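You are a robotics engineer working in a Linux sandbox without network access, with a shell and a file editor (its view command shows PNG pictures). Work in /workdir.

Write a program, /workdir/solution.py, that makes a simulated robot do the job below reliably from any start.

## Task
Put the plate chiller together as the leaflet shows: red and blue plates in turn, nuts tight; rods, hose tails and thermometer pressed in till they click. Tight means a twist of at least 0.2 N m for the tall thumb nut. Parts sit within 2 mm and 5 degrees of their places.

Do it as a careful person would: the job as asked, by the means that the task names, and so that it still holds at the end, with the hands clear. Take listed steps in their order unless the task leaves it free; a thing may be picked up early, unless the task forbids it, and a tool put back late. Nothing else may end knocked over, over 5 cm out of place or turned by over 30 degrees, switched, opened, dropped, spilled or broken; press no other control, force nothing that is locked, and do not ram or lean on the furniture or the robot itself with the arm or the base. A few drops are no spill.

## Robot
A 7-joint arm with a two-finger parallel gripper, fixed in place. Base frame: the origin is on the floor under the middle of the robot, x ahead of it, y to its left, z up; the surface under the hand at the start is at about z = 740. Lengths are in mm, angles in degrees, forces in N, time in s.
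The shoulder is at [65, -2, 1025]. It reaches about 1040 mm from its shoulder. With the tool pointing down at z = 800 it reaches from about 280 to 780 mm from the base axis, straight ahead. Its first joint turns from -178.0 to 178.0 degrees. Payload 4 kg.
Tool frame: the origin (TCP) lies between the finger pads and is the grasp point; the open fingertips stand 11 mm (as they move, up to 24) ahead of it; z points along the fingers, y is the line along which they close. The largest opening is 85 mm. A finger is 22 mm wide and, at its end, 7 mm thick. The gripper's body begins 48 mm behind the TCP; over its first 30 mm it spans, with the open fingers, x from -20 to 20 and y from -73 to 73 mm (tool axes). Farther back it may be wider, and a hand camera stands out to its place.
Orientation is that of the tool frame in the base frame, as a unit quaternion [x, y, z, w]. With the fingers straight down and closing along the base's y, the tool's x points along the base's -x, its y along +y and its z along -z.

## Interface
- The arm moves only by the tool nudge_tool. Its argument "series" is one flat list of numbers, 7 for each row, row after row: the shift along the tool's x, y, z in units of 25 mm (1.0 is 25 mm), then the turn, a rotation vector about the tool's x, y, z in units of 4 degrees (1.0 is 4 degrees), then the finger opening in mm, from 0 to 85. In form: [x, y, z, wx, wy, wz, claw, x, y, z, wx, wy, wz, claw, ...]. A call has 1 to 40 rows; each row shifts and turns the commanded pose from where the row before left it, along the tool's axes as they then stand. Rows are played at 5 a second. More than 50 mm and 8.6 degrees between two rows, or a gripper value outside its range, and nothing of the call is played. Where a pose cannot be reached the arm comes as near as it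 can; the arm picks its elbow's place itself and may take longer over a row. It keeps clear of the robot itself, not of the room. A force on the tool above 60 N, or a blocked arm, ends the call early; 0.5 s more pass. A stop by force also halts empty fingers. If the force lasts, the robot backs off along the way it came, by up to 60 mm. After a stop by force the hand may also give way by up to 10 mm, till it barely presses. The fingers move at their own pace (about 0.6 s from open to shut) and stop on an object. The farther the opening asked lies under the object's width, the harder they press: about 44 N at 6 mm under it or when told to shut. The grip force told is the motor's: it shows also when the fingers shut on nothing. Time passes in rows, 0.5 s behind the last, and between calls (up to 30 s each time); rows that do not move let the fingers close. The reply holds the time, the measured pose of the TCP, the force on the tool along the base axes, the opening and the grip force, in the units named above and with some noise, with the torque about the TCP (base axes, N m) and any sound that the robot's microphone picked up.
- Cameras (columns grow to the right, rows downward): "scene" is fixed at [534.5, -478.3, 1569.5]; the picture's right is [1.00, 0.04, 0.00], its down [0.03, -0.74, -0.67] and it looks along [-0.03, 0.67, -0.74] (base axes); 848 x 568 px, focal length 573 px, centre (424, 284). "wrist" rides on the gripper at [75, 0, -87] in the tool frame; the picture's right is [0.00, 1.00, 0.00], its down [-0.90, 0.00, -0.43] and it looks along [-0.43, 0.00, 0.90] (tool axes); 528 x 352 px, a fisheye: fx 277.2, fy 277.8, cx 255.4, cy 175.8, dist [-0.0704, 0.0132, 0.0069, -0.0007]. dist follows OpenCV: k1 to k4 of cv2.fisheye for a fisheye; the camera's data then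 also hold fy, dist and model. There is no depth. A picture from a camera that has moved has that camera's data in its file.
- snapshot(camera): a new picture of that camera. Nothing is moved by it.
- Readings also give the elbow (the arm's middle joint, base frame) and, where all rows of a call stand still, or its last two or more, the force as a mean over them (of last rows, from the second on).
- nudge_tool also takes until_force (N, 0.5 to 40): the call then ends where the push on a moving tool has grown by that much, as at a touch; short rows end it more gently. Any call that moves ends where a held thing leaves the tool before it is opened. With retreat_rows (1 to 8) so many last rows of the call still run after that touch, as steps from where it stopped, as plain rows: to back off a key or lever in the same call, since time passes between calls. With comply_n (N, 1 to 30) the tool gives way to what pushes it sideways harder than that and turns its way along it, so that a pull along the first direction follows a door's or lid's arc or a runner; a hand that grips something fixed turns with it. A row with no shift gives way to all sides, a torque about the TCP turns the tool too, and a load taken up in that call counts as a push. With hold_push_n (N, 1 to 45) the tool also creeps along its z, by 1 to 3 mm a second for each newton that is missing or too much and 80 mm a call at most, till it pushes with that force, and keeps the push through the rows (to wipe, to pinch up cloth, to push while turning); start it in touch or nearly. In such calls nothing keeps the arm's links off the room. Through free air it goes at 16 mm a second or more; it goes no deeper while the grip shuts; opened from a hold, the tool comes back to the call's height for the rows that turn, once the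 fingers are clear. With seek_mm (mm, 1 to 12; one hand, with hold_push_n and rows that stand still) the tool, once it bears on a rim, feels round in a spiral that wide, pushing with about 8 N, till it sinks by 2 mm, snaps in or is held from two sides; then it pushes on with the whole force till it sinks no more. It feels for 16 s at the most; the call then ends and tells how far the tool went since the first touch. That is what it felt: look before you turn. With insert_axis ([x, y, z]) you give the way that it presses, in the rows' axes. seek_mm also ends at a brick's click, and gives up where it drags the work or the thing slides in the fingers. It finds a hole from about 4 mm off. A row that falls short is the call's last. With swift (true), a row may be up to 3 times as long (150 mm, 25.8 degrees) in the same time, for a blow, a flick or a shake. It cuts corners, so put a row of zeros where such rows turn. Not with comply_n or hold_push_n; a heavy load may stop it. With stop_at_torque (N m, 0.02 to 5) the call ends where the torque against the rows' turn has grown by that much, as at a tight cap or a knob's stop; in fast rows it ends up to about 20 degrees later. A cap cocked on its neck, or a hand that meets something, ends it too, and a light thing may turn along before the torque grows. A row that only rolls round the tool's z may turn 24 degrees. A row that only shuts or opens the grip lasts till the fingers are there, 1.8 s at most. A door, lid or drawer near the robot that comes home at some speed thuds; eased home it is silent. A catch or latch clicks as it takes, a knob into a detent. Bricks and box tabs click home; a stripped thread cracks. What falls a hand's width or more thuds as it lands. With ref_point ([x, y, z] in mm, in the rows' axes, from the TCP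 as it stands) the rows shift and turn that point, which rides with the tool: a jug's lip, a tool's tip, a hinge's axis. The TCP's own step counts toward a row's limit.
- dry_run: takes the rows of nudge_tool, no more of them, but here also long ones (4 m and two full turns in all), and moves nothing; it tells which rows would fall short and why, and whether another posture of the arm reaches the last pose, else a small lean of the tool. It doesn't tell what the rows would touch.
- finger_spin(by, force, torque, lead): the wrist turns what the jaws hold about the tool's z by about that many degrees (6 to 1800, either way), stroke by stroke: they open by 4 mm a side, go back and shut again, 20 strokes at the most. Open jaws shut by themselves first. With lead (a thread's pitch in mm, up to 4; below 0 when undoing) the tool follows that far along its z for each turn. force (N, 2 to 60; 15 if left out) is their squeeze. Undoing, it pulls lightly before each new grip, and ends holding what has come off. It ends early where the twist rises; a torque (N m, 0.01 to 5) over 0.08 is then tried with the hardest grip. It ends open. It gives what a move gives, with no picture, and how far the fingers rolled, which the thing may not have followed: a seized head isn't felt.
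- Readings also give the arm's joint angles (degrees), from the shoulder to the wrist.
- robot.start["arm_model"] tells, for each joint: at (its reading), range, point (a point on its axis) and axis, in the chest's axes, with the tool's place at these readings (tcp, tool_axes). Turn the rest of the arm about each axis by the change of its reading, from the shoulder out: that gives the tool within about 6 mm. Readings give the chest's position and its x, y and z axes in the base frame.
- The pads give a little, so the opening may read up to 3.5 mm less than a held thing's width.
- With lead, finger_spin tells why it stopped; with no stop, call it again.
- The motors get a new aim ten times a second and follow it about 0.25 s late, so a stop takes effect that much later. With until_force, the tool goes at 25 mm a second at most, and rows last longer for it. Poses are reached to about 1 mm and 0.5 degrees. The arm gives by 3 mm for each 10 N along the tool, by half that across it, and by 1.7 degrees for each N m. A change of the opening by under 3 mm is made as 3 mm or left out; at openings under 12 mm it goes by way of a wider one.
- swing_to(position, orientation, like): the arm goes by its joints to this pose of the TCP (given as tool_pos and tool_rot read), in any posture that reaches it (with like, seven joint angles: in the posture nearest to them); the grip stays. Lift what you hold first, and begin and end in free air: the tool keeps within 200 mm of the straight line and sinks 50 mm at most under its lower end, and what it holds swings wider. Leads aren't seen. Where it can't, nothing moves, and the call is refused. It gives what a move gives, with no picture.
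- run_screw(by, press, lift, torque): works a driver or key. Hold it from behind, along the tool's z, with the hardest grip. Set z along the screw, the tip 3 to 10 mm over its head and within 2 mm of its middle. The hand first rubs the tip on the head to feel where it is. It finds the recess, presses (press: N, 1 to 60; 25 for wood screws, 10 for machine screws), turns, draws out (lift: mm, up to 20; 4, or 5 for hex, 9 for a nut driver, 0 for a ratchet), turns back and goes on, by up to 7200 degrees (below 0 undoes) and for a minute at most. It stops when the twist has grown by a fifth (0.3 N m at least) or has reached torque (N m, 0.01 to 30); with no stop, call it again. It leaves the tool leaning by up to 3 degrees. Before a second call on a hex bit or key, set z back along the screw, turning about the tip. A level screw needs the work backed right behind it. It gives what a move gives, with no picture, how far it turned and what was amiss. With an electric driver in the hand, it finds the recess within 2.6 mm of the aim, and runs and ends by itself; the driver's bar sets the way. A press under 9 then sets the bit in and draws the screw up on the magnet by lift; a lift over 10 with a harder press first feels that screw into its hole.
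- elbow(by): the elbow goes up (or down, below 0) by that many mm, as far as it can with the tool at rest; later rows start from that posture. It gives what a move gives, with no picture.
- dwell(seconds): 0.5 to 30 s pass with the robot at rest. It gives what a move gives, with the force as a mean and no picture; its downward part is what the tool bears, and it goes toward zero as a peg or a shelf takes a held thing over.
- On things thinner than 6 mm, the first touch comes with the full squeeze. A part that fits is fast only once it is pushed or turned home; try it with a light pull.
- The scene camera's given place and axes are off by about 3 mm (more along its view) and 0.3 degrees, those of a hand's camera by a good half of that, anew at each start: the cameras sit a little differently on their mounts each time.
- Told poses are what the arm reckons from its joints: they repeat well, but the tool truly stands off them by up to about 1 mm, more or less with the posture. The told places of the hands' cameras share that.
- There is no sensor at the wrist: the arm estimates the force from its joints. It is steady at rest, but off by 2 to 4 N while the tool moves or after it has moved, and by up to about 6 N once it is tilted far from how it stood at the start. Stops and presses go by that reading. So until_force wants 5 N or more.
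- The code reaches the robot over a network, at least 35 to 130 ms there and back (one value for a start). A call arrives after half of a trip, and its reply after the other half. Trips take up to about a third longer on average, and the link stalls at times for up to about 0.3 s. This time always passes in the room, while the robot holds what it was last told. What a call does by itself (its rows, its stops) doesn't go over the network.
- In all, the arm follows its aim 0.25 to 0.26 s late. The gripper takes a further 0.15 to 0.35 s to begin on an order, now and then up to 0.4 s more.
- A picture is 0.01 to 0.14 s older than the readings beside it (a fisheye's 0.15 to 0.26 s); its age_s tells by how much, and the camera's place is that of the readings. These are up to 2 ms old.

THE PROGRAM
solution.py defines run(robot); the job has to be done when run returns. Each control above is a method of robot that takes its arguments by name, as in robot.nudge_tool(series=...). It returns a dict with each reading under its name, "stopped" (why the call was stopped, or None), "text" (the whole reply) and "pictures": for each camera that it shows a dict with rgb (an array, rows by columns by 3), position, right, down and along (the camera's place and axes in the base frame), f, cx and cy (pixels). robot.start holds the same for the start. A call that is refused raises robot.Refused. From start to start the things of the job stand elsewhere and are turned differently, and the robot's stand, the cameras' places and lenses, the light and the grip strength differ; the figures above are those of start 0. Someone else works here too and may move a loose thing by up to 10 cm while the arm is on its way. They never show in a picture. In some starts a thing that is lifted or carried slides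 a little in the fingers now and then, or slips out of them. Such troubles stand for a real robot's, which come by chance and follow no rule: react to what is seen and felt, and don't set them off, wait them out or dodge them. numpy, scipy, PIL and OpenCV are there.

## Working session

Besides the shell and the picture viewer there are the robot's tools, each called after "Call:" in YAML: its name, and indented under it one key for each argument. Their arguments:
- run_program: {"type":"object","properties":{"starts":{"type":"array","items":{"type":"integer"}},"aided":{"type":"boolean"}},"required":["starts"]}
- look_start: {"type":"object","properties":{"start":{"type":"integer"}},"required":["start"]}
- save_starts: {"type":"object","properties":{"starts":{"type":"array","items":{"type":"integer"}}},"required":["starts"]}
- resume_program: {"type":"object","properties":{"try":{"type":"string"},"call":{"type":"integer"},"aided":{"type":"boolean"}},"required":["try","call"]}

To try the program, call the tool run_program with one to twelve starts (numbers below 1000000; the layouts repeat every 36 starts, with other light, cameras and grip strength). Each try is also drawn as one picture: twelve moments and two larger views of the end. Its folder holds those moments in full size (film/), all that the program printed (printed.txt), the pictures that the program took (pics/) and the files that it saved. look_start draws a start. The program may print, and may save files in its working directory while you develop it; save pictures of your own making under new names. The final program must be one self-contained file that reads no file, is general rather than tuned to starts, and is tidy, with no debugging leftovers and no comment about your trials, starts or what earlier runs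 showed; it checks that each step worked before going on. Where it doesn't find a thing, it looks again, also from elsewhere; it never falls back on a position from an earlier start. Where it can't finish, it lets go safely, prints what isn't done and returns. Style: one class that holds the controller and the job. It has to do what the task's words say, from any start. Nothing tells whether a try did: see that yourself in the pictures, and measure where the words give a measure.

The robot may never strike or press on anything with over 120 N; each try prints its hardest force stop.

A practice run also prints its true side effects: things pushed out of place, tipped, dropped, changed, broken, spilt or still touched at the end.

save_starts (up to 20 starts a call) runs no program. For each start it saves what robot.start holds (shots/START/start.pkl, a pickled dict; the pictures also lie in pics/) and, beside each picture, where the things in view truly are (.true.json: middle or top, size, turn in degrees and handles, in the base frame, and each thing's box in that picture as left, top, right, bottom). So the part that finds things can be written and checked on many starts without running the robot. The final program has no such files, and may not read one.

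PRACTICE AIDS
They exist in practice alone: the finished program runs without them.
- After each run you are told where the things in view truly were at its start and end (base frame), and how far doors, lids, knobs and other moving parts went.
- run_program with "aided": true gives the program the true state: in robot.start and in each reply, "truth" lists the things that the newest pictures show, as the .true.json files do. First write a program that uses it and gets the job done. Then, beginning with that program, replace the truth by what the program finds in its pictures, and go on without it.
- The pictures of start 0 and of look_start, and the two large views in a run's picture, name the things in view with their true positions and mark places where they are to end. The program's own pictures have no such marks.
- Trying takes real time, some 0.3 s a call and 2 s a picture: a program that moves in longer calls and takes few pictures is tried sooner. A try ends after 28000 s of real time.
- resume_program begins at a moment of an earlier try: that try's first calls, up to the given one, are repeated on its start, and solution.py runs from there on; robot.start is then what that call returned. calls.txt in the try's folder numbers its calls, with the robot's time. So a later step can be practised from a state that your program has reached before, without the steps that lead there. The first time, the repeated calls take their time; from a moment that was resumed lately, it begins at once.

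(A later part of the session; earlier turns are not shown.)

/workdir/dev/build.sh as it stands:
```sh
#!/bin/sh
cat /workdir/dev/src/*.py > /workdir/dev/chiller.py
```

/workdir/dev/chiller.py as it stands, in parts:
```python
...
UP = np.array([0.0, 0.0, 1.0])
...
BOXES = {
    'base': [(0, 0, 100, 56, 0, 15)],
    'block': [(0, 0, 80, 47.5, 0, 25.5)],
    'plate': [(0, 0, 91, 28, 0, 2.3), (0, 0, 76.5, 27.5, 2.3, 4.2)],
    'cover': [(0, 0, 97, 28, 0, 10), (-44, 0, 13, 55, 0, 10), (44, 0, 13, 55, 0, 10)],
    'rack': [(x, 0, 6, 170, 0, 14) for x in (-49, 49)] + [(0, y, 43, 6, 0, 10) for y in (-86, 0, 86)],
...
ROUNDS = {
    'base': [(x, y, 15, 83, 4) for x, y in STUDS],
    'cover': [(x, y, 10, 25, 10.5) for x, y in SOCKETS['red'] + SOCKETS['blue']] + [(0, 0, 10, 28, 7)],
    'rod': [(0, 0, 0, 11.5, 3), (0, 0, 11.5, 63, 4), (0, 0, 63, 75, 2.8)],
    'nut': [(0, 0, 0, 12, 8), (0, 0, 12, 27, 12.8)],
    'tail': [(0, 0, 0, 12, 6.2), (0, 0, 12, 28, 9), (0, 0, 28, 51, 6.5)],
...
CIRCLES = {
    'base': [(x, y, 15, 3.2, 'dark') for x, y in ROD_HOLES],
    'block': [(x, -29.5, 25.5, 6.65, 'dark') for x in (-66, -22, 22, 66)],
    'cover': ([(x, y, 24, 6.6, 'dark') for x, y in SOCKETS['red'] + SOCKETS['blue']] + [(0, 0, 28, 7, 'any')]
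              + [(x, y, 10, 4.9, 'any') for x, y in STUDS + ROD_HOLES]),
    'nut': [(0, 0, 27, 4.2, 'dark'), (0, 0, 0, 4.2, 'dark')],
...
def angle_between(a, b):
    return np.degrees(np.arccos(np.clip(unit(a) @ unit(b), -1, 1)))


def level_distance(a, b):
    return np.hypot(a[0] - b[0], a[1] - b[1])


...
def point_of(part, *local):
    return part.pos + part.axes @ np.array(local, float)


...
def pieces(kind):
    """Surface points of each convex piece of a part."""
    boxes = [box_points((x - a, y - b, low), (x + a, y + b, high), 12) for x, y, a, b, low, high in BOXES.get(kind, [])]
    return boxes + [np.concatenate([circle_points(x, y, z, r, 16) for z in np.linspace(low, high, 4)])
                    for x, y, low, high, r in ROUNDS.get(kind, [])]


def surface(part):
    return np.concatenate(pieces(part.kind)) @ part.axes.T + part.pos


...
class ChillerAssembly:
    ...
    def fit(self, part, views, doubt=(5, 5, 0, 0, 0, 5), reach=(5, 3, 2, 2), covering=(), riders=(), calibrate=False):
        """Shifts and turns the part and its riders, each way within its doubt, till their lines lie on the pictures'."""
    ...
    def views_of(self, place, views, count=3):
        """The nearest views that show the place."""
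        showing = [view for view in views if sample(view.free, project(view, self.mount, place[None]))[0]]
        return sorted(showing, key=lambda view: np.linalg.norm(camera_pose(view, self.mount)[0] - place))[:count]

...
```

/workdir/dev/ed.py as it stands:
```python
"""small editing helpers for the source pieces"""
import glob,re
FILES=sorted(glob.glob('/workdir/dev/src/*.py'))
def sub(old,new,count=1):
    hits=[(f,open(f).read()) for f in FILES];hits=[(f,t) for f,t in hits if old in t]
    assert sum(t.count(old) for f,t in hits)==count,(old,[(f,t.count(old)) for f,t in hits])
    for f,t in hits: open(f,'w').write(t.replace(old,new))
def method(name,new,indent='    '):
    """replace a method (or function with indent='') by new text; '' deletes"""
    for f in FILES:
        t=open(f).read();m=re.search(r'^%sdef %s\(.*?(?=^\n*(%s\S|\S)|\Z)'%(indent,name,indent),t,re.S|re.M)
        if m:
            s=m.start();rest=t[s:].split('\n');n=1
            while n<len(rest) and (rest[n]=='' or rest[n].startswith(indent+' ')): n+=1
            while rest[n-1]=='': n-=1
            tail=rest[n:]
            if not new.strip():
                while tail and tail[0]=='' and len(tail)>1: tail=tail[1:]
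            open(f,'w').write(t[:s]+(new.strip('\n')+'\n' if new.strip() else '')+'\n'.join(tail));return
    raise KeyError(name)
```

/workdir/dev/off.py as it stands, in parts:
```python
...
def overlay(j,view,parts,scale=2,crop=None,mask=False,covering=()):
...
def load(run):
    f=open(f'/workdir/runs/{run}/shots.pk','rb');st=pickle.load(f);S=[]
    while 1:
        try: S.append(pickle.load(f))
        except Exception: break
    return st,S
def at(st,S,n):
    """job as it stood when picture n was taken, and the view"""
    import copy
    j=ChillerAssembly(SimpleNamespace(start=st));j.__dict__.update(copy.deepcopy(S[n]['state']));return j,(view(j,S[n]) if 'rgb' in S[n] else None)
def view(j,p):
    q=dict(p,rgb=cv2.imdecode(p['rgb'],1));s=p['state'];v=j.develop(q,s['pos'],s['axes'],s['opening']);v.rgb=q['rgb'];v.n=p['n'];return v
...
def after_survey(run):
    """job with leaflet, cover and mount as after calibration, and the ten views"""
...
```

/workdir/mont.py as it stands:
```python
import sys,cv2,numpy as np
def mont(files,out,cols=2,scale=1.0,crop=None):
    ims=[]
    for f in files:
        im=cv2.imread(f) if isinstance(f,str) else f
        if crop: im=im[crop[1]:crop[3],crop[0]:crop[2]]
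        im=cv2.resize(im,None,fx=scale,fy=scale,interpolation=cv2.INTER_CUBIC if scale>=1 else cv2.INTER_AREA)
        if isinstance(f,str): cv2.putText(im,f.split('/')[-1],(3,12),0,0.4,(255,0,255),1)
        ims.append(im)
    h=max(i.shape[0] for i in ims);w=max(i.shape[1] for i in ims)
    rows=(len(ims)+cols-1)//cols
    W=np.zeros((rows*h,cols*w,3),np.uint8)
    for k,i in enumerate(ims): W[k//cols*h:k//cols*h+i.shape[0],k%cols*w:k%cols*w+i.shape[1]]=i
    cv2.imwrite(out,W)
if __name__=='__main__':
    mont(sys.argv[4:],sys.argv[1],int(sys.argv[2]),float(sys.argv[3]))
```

View /workdir/v/a.png

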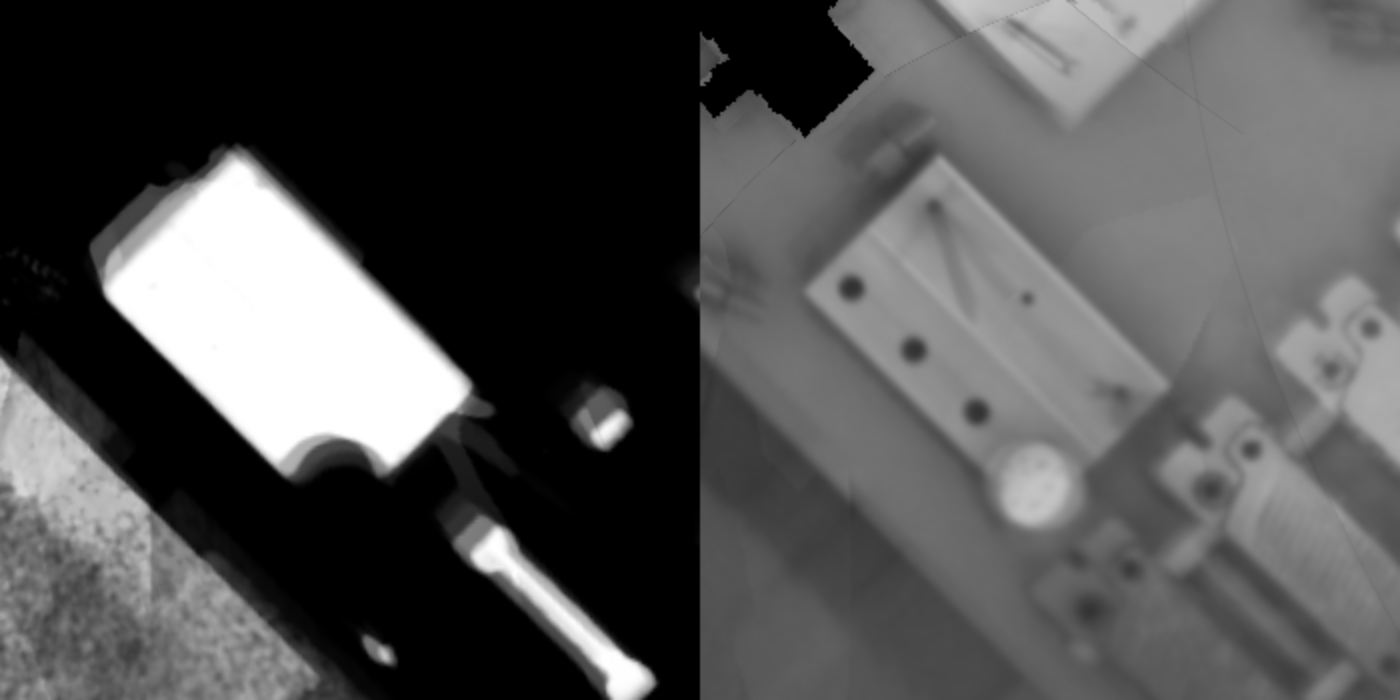

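```bash
cd /workdir; cat > /tmp/a.py <<'E'
import sys; sys.path.insert(0,'/workdir/dev')
from off import *
import chiller
D=[]
for run in ['015_start6','015_start7','015_start12','015_start14','015_start16','015_start19','015_start24','015_start17']:
    j,V,full=after_survey(run);st,S=load(run)
    V+=[view(j,S[i]) for i in range(10,min(len(S)-1,30))]
    b=full.block;j.parts=[]
    D.append((run,j,b,j.views_of(b.pos,V,9)))
def score(p):
    BOXES['block']=[(0,0,p[0],p[1],0,p[2])];CIRCLES['block']=[(x*p[5],p[3],p[2],p[4],'dark') for x in (-3,-1,1,3)];pieces.cache_clear()
    return np.array([j.fit(copy.deepcopy(b),v,reach=(3,2,2)) for run,j,b,v in D])
p=np.array([80,47.5,25.5,-29.5,6.65,22]);best=score(p);print(best*100)
for step in (1.5,1,.5):
  for i in range(6):
    for sg in (1,-1):
        while 1:
            q=p.copy();q[i]+=sg*step*(1,1,1,1,.4,.2)[i];s=score(q)
            if s.mean()>best.mean(): p,best=q,s
            else: break
  print(p.round(2).tolist(),best*100,flush=True)
E
timeout 570 python3 /tmp/a.py
```

```text
[46.4 38.5 51.2 44.7 36.1 27.1 48.7 41.7]
[83.0, 49.0, 25.5, -29.5, 6.65, 22.0] [70.9 59.2 64.3 49.3 55.3 26.9 62.7 53.2]
[83.0, 48.0, 26.5, -29.5, 6.65, 22.0] [70.8 69.4 67.7 58.9 61.5 31.9 69.1 65.5]
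[82.0, 48.0, 26.5, -29.5, 6.45, 22.0] [77.8 71.7 77.8 65.3 66.6 37.  71.6 68.7]
```

```bash
cd /workdir; cat > /tmp/b.py <<'E'
import sys; sys.path.insert(0,'/workdir/dev')
from off import *
ims=[]
for run in ['015_start6','015_start12','015_start14','015_start24']:
    st,S=load(run)
    for n in (10,12):
        j,v=at(st,S,n)
        r=min([p for p in j.parts if p.kind=='rod'],key=lambda p:level_distance(p.pos,j.pos))
        ims.append(overlay(j,v,[],4,crop=(point_of(r,0,0,55),(250,400))))
for run in ['015_start7','015_start12','015_start14','015_start16','015_start8']:
    st,S=load(run)
    ns=[n for n in range(len(S)-1) if any(p.kind=='thermometer' and np.linalg.norm(p.pos-S[n]['state']['pos'])<90 for p in S[n]['state']['parts'])]
    for n in ([ns[0],ns[-1]] if run[-1]!='6' else [ns[0]])[:2 if run[-1]!='8' else 1]:
        j,v=at(st,S,n);t=[p for p in j.parts if p.kind=='thermometer'][0]
        ims.append(overlay(j,v,[t],1.6,crop=(point_of(t,0,0,25),(250,400))))
mont(ims,'/workdir/v/b.png',8)
E
python3 /tmp/b.py
```

```text
(no output)
```

View /workdir/v/b.png

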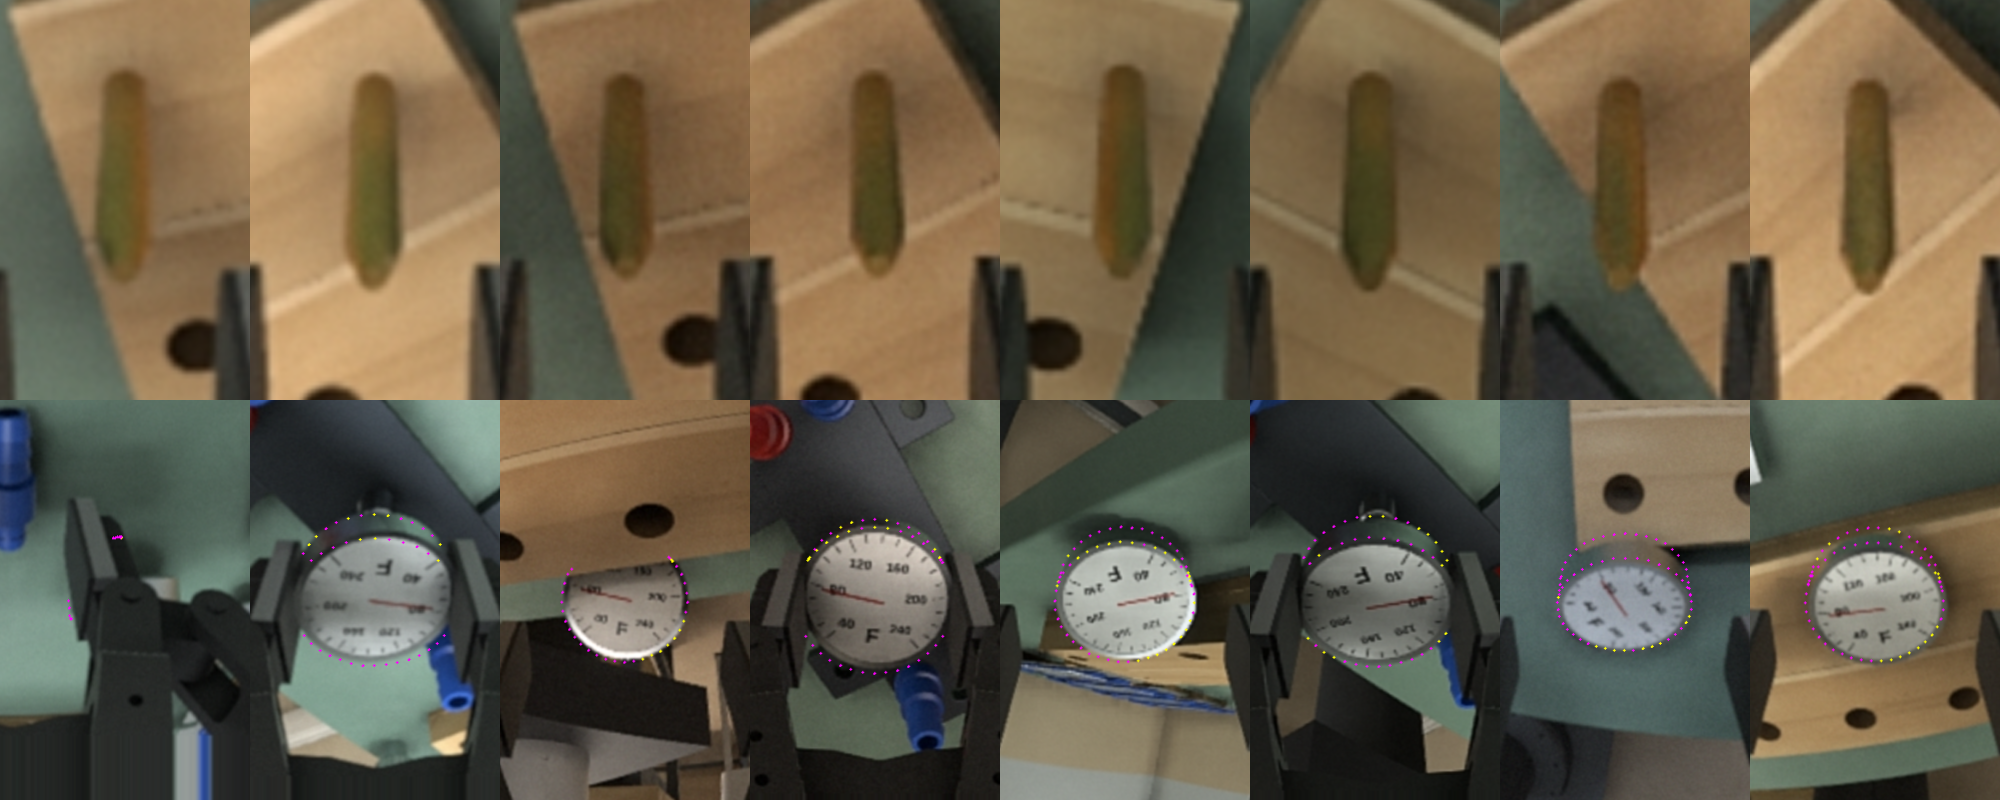

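```bash
cd /workdir; cat > /tmp/e.py <<'E'
import sys; sys.path.insert(0,'/workdir/dev')
from ed import *
sub("'block': [(0, 0, 80, 47.5, 0, 25.5)]","'block': [(0, 0, 82, 48, 0, 26.3)]")
sub("'block': [(x, -29.5, 25.5, 6.65, 'dark')","'block': [(x, -29.5, 26.3, 6.5, 'dark')")
E
python3 /tmp/e.py; sh dev/build.sh; cat > /tmp/a.py <<'E'
import sys; sys.path.insert(0,'/workdir/dev')
from off import *
D=[]
for run in ['015_start7','015_start8','015_start12','015_start14','015_start16','015_start22','015_start24','015_start17']:
    j,V,full=after_survey(run);st,S=load(run)
    t=[p for p in full.parts if p.kind=='thermometer'][0];b=full.block
    j.parts=[b];j.fit(b,j.views_of(b.pos,V,6))
    W=[]
    for n in range(10,len(S)-1):
        s=S[n]['state'];q=[p for p in s['parts'] if p.kind=='thermometer']
        if s['held'] is not None and s['held'].kind=='thermometer': break
        if np.linalg.norm(t.pos-s['pos'])<220: W.append(view(j,S[n]))
    rods=[p for p in full.parts if p.kind=='rod']
    for r in rods: j.fit(r,j.views_of(r.pos,V,6),(2,2,0,0,0,0))
    print(run,[((r.pos-b.pos)@b.axes) for r in rods],'therm',(t.pos-b.pos)@b.axes,len(W))
    D.append((run,j,t,j.views_of(t.pos,V+W,5)))
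def score(p,show=0):
    ROUNDS['thermometer']=[(0,0,0,17.5,2.25),(0,0,p[0],p[1],p[2])];CIRCLES['thermometer']=[(0,0,p[1]+p[4],p[3],'light')];pieces.cache_clear()
    r=[]
    for run,j,t,v in D:
        u=copy.deepcopy(t);r.append(j.fit(u,v,(3,3,3,6,6,6),reach=(5,3,2,2)))
        if show: print(run,u.pos,u.pos-t.pos,'tilt %.1f'%angle_between(u.axes[:,2],UP),'lowest %.1f'%surface(u)[:,2].min(),'face',point_of(u,0,0,p[1]))
    return np.array(r)
p=np.array([17.5,29.5,22,20.7,0]);best=score(p);print(best*100)
for step in (1,.5,.25):
  for i in (0,2,3,4):
    for sg in (1,-1):
        while 1:
            q=p.copy();q[i]+=sg*step*(1.5,1,.7,.7,1)[i];s=score(q)
            if s.mean()>best.mean(): p,best=q,s
            else: break
  print(p.round(2).tolist(),best*100,flush=True)
score(p,1)
E
timeout 570 python3 /tmp/a.py
```

```text
015_start7 [array([-66. ,  29.2,  14. ]), array([64.4, 28.4, 14. ])] therm [ 38.8 182.5   2.5] 11
015_start8 [array([-65.7,  29.2,  14. ]), array([65.7, 27.7, 14. ])] therm [-0.5 30.   8. ] 13
015_start12 [array([-65.6,  27.3,  14. ]), array([65.8, 27.5, 14. ])] therm [-42.6 -89.8   2.5] 7
015_start14 [array([-65.4,  28.5,  14. ]), array([66. , 27.8, 14. ])] therm [-24.4 -76.9   2.5] 10
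015_start16 [array([-65.9,  27.7,  14. ]), array([65.1, 28.7, 14. ])] therm [-65.8 -50.4   2.5] 13
015_start22 [array([-69.9,  27.8,  14. ]), array([64.7, 28. , 14. ])] therm [-0.9 29.5  8. ] 10
015_start24 [array([-65.6,  28.1,  14. ]), array([67.2, 28.5, 14. ])] therm [ 50.8 -83.6   2.5] 10
015_start17 [array([-66.2,  29.1,  14. ]), array([66.3, 28. , 14. ])] therm [ 53.7 -48.5   2.5] 4
[39.1 37.  46.  45.3 41.  40.8 47.  49.6]
[19.0, 29.5, 20.6, 20.0, 0.0] [49.  54.3 60.3 54.4 53.7 64.2 53.2 58.2]
[19.0, 29.5, 20.25, 20.0, 0.0] [55.5 58.  63.6 54.9 59.  71.7 52.8 57.9]
[18.62, 29.5, 20.08, 20.0, 0.0] [55.7 59.3 64.6 55.8 58.8 73.6 54.9 55.9]
015_start7 [636.9 237.  741.6] [ 1.9 -1.7 -0.9] tilt 43.7 lowest 740.1 face [622.1 222.9 762.9]
015_start8 [ 467.7 -128.2  748.2] [-1.2 -0.9  0.2] tilt 0.6 lowest 748.2 face [ 467.5 -128.   777.7]
015_start12 [345.6  79.4 741.3] [ 2.3 -2.1 -1.2] tilt 43.0 lowest 739.7 face [361.2  92.1 762.8]
015_start14 [312.4 145.1 741.6] [ 0.5  0.2 -0.9] tilt 43.0 lowest 740.0 face [302.4 162.5 763.2]
015_start16 [413.  150.4 741.6] [-0.5 -0.6 -0.9] tilt 44.2 lowest 740.1 face [400.6 134.  762.8]
015_start22 [389.7 233.9 748. ] [-0.5 -0.9  0. ] tilt 0.2 lowest 748.0 face [389.7 233.8 777.5]
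015_start24 [449.7 -19.8 742.1] [-0.9 -3.3 -0.4] tilt 43.6 lowest 740.6 face [429.8 -15.6 763.5]
015_start17 [451.5 109.5 742.6] [ 2.  -1.1  0.1] tilt 42.6 lowest 741.1 face [435.3  97.9 764.3]
```

```bash
cd /workdir; for r in runs/015_*; do awk '/install \(.thermo/{f=1} f' $r/log.txt | grep -E 'take:|sight_hold|feel: short.*\(|press|snap' | cut -c1-130 | head -9; echo; done 2>/dev/null | head -70
```

```text
 446.2     feel: short 0.8 at [375.2 100.6 801.1] e[1.  0.4 0.4] ()
 450.1     feel: short 1.4 at [362.6  92.6 768.6] e[1.1 1.  0.8] ()
 452.9    take: open 44.5 F58 at [-5.8 -0.  32.8]
 458.2     sight_hold: #29 at [-7.7  0.1 38.5] m0.57 tilt 15.8
 458.2     confirm: #29 True pressure plate [287.6 265.2 740. ] y135.3 t0.0 m0.71
 461.8    feel: short 15.1 at [288.8 263.2 802.8] e[ 0.1  0.1 15.1] (7.0, 3.0)
 466.8    press: 10 [286.3 259.9 797.9] F[0.2, -1.5, 3.3] clicked False
 469.3    feel: short 10.7 at [286.7 259.7 791.4] e[ 0.4 -0.2 10.7] (22.0, 2.0)
 477.7          > [289.7 265.8 803.6] F [-0.8, -1.9, 1.9] g 0.0 ['heard: snap', 'stopped in row 13: the force on the tool passed i

 495.8     feel: short -0.7 at [290.1 183.4 786.8] e[-0.3  0.5 -1.6] ()
 499.4     feel: short -0.3 at [298.3 169.5 768.6] e[-0.4  0.9 -1.3] ()
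 502.3    take: open 44.1 F38 at [-1.8 -0.  37.8]
 509.0     sight_hold: #31 at [-2.1  0.2 38.2] m0.45 tilt 0.4
 509.0     confirm: #31 True pressure plate [362.  337.4 740. ] y89.8 t0.0 m0.71
 512.7    feel: short 11.8 at [363.2 338.4 798.5] e[-0.4 -0.1 11.8] (7.0, 3.0)
 515.3    feel: short 13.7 at [364.6 339.8 793.4] e[ 1.   1.3 13.7] (22.0, 2.0)
 526.5          > [362.6 337.6 804. ] F [-2.4, 0.4, 2.5] g 0.0 ['heard: snap', 'stopped in row 17: touch']
 526.5     feel: short 22.0 at [362.6 337.6 804. ] e[ 0.6  0.2 22. ] (40.0, 2.0)

 445.4     feel: short -0.2 at [391.6 121.6 800.2] e[-0.3 -0.5 -0.5] ()
 478.6     feel: short 0.1 at [389.7 114.5 794.4] e[0.1 0.1 0.2] ()
 482.2     feel: short -0.0 at [399.4 132.  771.2] e[0.5 0.  0.1] ()
 485.1    take: open 44.5 F41 at [-3.1 -0.  37.8]
 494.9     sight_hold: #31 at [-2.8 -0.2 40.9] m0.49 tilt 8.2
 494.9     confirm: #31 True pressure plate [315.7 322.9 740. ] y129.7 t0.0 m0.61
 498.8    feel: short 8.8 at [316.6 320.  798.1] e[ 0.  -0.2  8.8] (7.0, 3.0)
 501.3    feel: short 13.2 at [317.4 320.4 795.5] e[ 0.8  0.2 13.2] (22.0, 2.0)
 510.9          > [315.6 322.7 803.9] F [-0.1, -0.1, 2.4] g 0.0 ['heard: snap', 'stopped in row 16: touch']

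 451.1     feel: short -0.1 at [421.1  86.4 799.9] e[ 0.2  0.  -0.1] ()
 455.1     feel: short -0.6 at [433.3  96.1 771.8] e[ 0.9 -0.2 -0.4] ()
 458.0    take: open 43.6 F37 at [ 6.4  0.  36.6]
 467.9     sight_hold: #28 at [ 5.5 -0.5 39.1] m0.60 tilt 17.0
 467.9     confirm: #28 True pressure plate [285.  336.6 740. ] y135.0 t0.0 m0.65
 471.8    feel: short 13.4 at [283.5 341.7 800.9] e[-0.7 -1.2 13.4] (7.0, 3.0)
 474.7    feel: short 13.0 at [283.5 342.6 793.5] e[-0.7 -0.3 13. ] (22.0, 2.0)
 484.8          > [285.6 336.8 803.9] F [0.1, -0.5, 1.0] g 0.0 ['heard: snap', 'stopped in row 16: touch']
 484.8     feel: short 21.9 at [285.6 336.8 803.9] e[ 0.6  0.2 21.9] (40.0, 2.0)


 535.0     feel: short -1.3 at [ 478.2 -351.8  793.5] e[-0.6 -0.5 -1.3] ()
 538.9     feel: short -0.9 at [ 457.1 -347.4  765.9] e[-0.3 -0.2 -0.9] ()
 541.9    take: open 44.3 F59 at [-2.5  0.  31.2]
 547.0     sight_hold: #38 at [-2.4 -0.7 31.1] m0.38 tilt 8.0
 547.0     confirm: #38 True pressure plate [341.6 -61.8 740. ] y89.7 t0.0 m0.58
 550.5    feel: short 17.8 at [340.2 -60.8 797.5] e[ 0.8  0.5 17.8] (7.0, 3.0)
 555.5    press: 10 [336.2 -61.3 792.5] F[-1.9, 1.1, 5.1] clicked False
 557.8    feel: short 13.8 at [336.2 -60.6 786.5] e[ 0.   0.7 13.8] (22.0, 2.0)
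 566.9          > [342.2 -61.2 803.9] F [1.9, 1.1, 0.8] g 0.0 ['heard: snap', 'stopped in row 14: touch']

 463.0     feel: short -1.0 at [390.7 234.5 810.4] e[ 0.5 -0.3 -1. ] ()
 466.5     feel: short -1.2 at [389.5 233.6 788.7] e[ 0.4 -0.  -1.2] ()
 469.7    take: open 44.0 F39 at [ 0.1  0.  40.5]
 474.0     sight_hold: #28 at [-1.1 -0.8 45.6] m0.49 tilt 0.5
 474.0     confirm: #28 True pressure plate [229.  365.8 740. ] y136.4 t0.0 m0.58
 478.1    feel: short 9.1 at [230.4 367.  803.2] e[ 0.3 -0.8  9.1] (7.0, 3.0)
 480.5    feel: short 8.1 at [230.6 366.9 795.2] e[ 0.5 -0.9  8.1] (22.0, 2.0)
 491.9          > [228.8 366.  803.9] F [-0.9, 1.0, 1.1] g 0.0 ['heard: snap', 'stopped in row 16: touch']
 491.9     feel: short 21.9 at [228.8 366.  803.9] e[-0.2  0.2 21.9] (40.0, 2.0)

 505.8     feel: short -1.0 at [434.7 -15.4 811.9] e[ 0.2 -0.4 -1. ] ()
 510.2     feel: short -0.9 at [434.  -14.  763.5] e[ 0.5  0.1 -0.9] ()
 513.1    take: open 43.2 F34 at [16.   0.  21.1]
 518.1    feel: short 2.3 at [579.6  97.9 763.7] e[-0.1  0.2  2.3] (5.0, 3.0)
 526.9     feel: short -0.3 at [557.3  87.7 794.4] e[-0.1  0.2 -0.4] ()
 530.9     feel: short -0.6 at [576.1  96.  766.5] e[ 0.2  0.8 -0.3] ()
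 534.0    take: open 42.8 F34 at [ 2.4  0.  31.2]
 540.1     sight_hold: #36 at [ 2.5  0.3 30.1] m0.74 tilt 7.6
 540.1     confirm: #36 True pressure plate [293.1 184.2 740. ] y141.4 t0.0 m0.67
```

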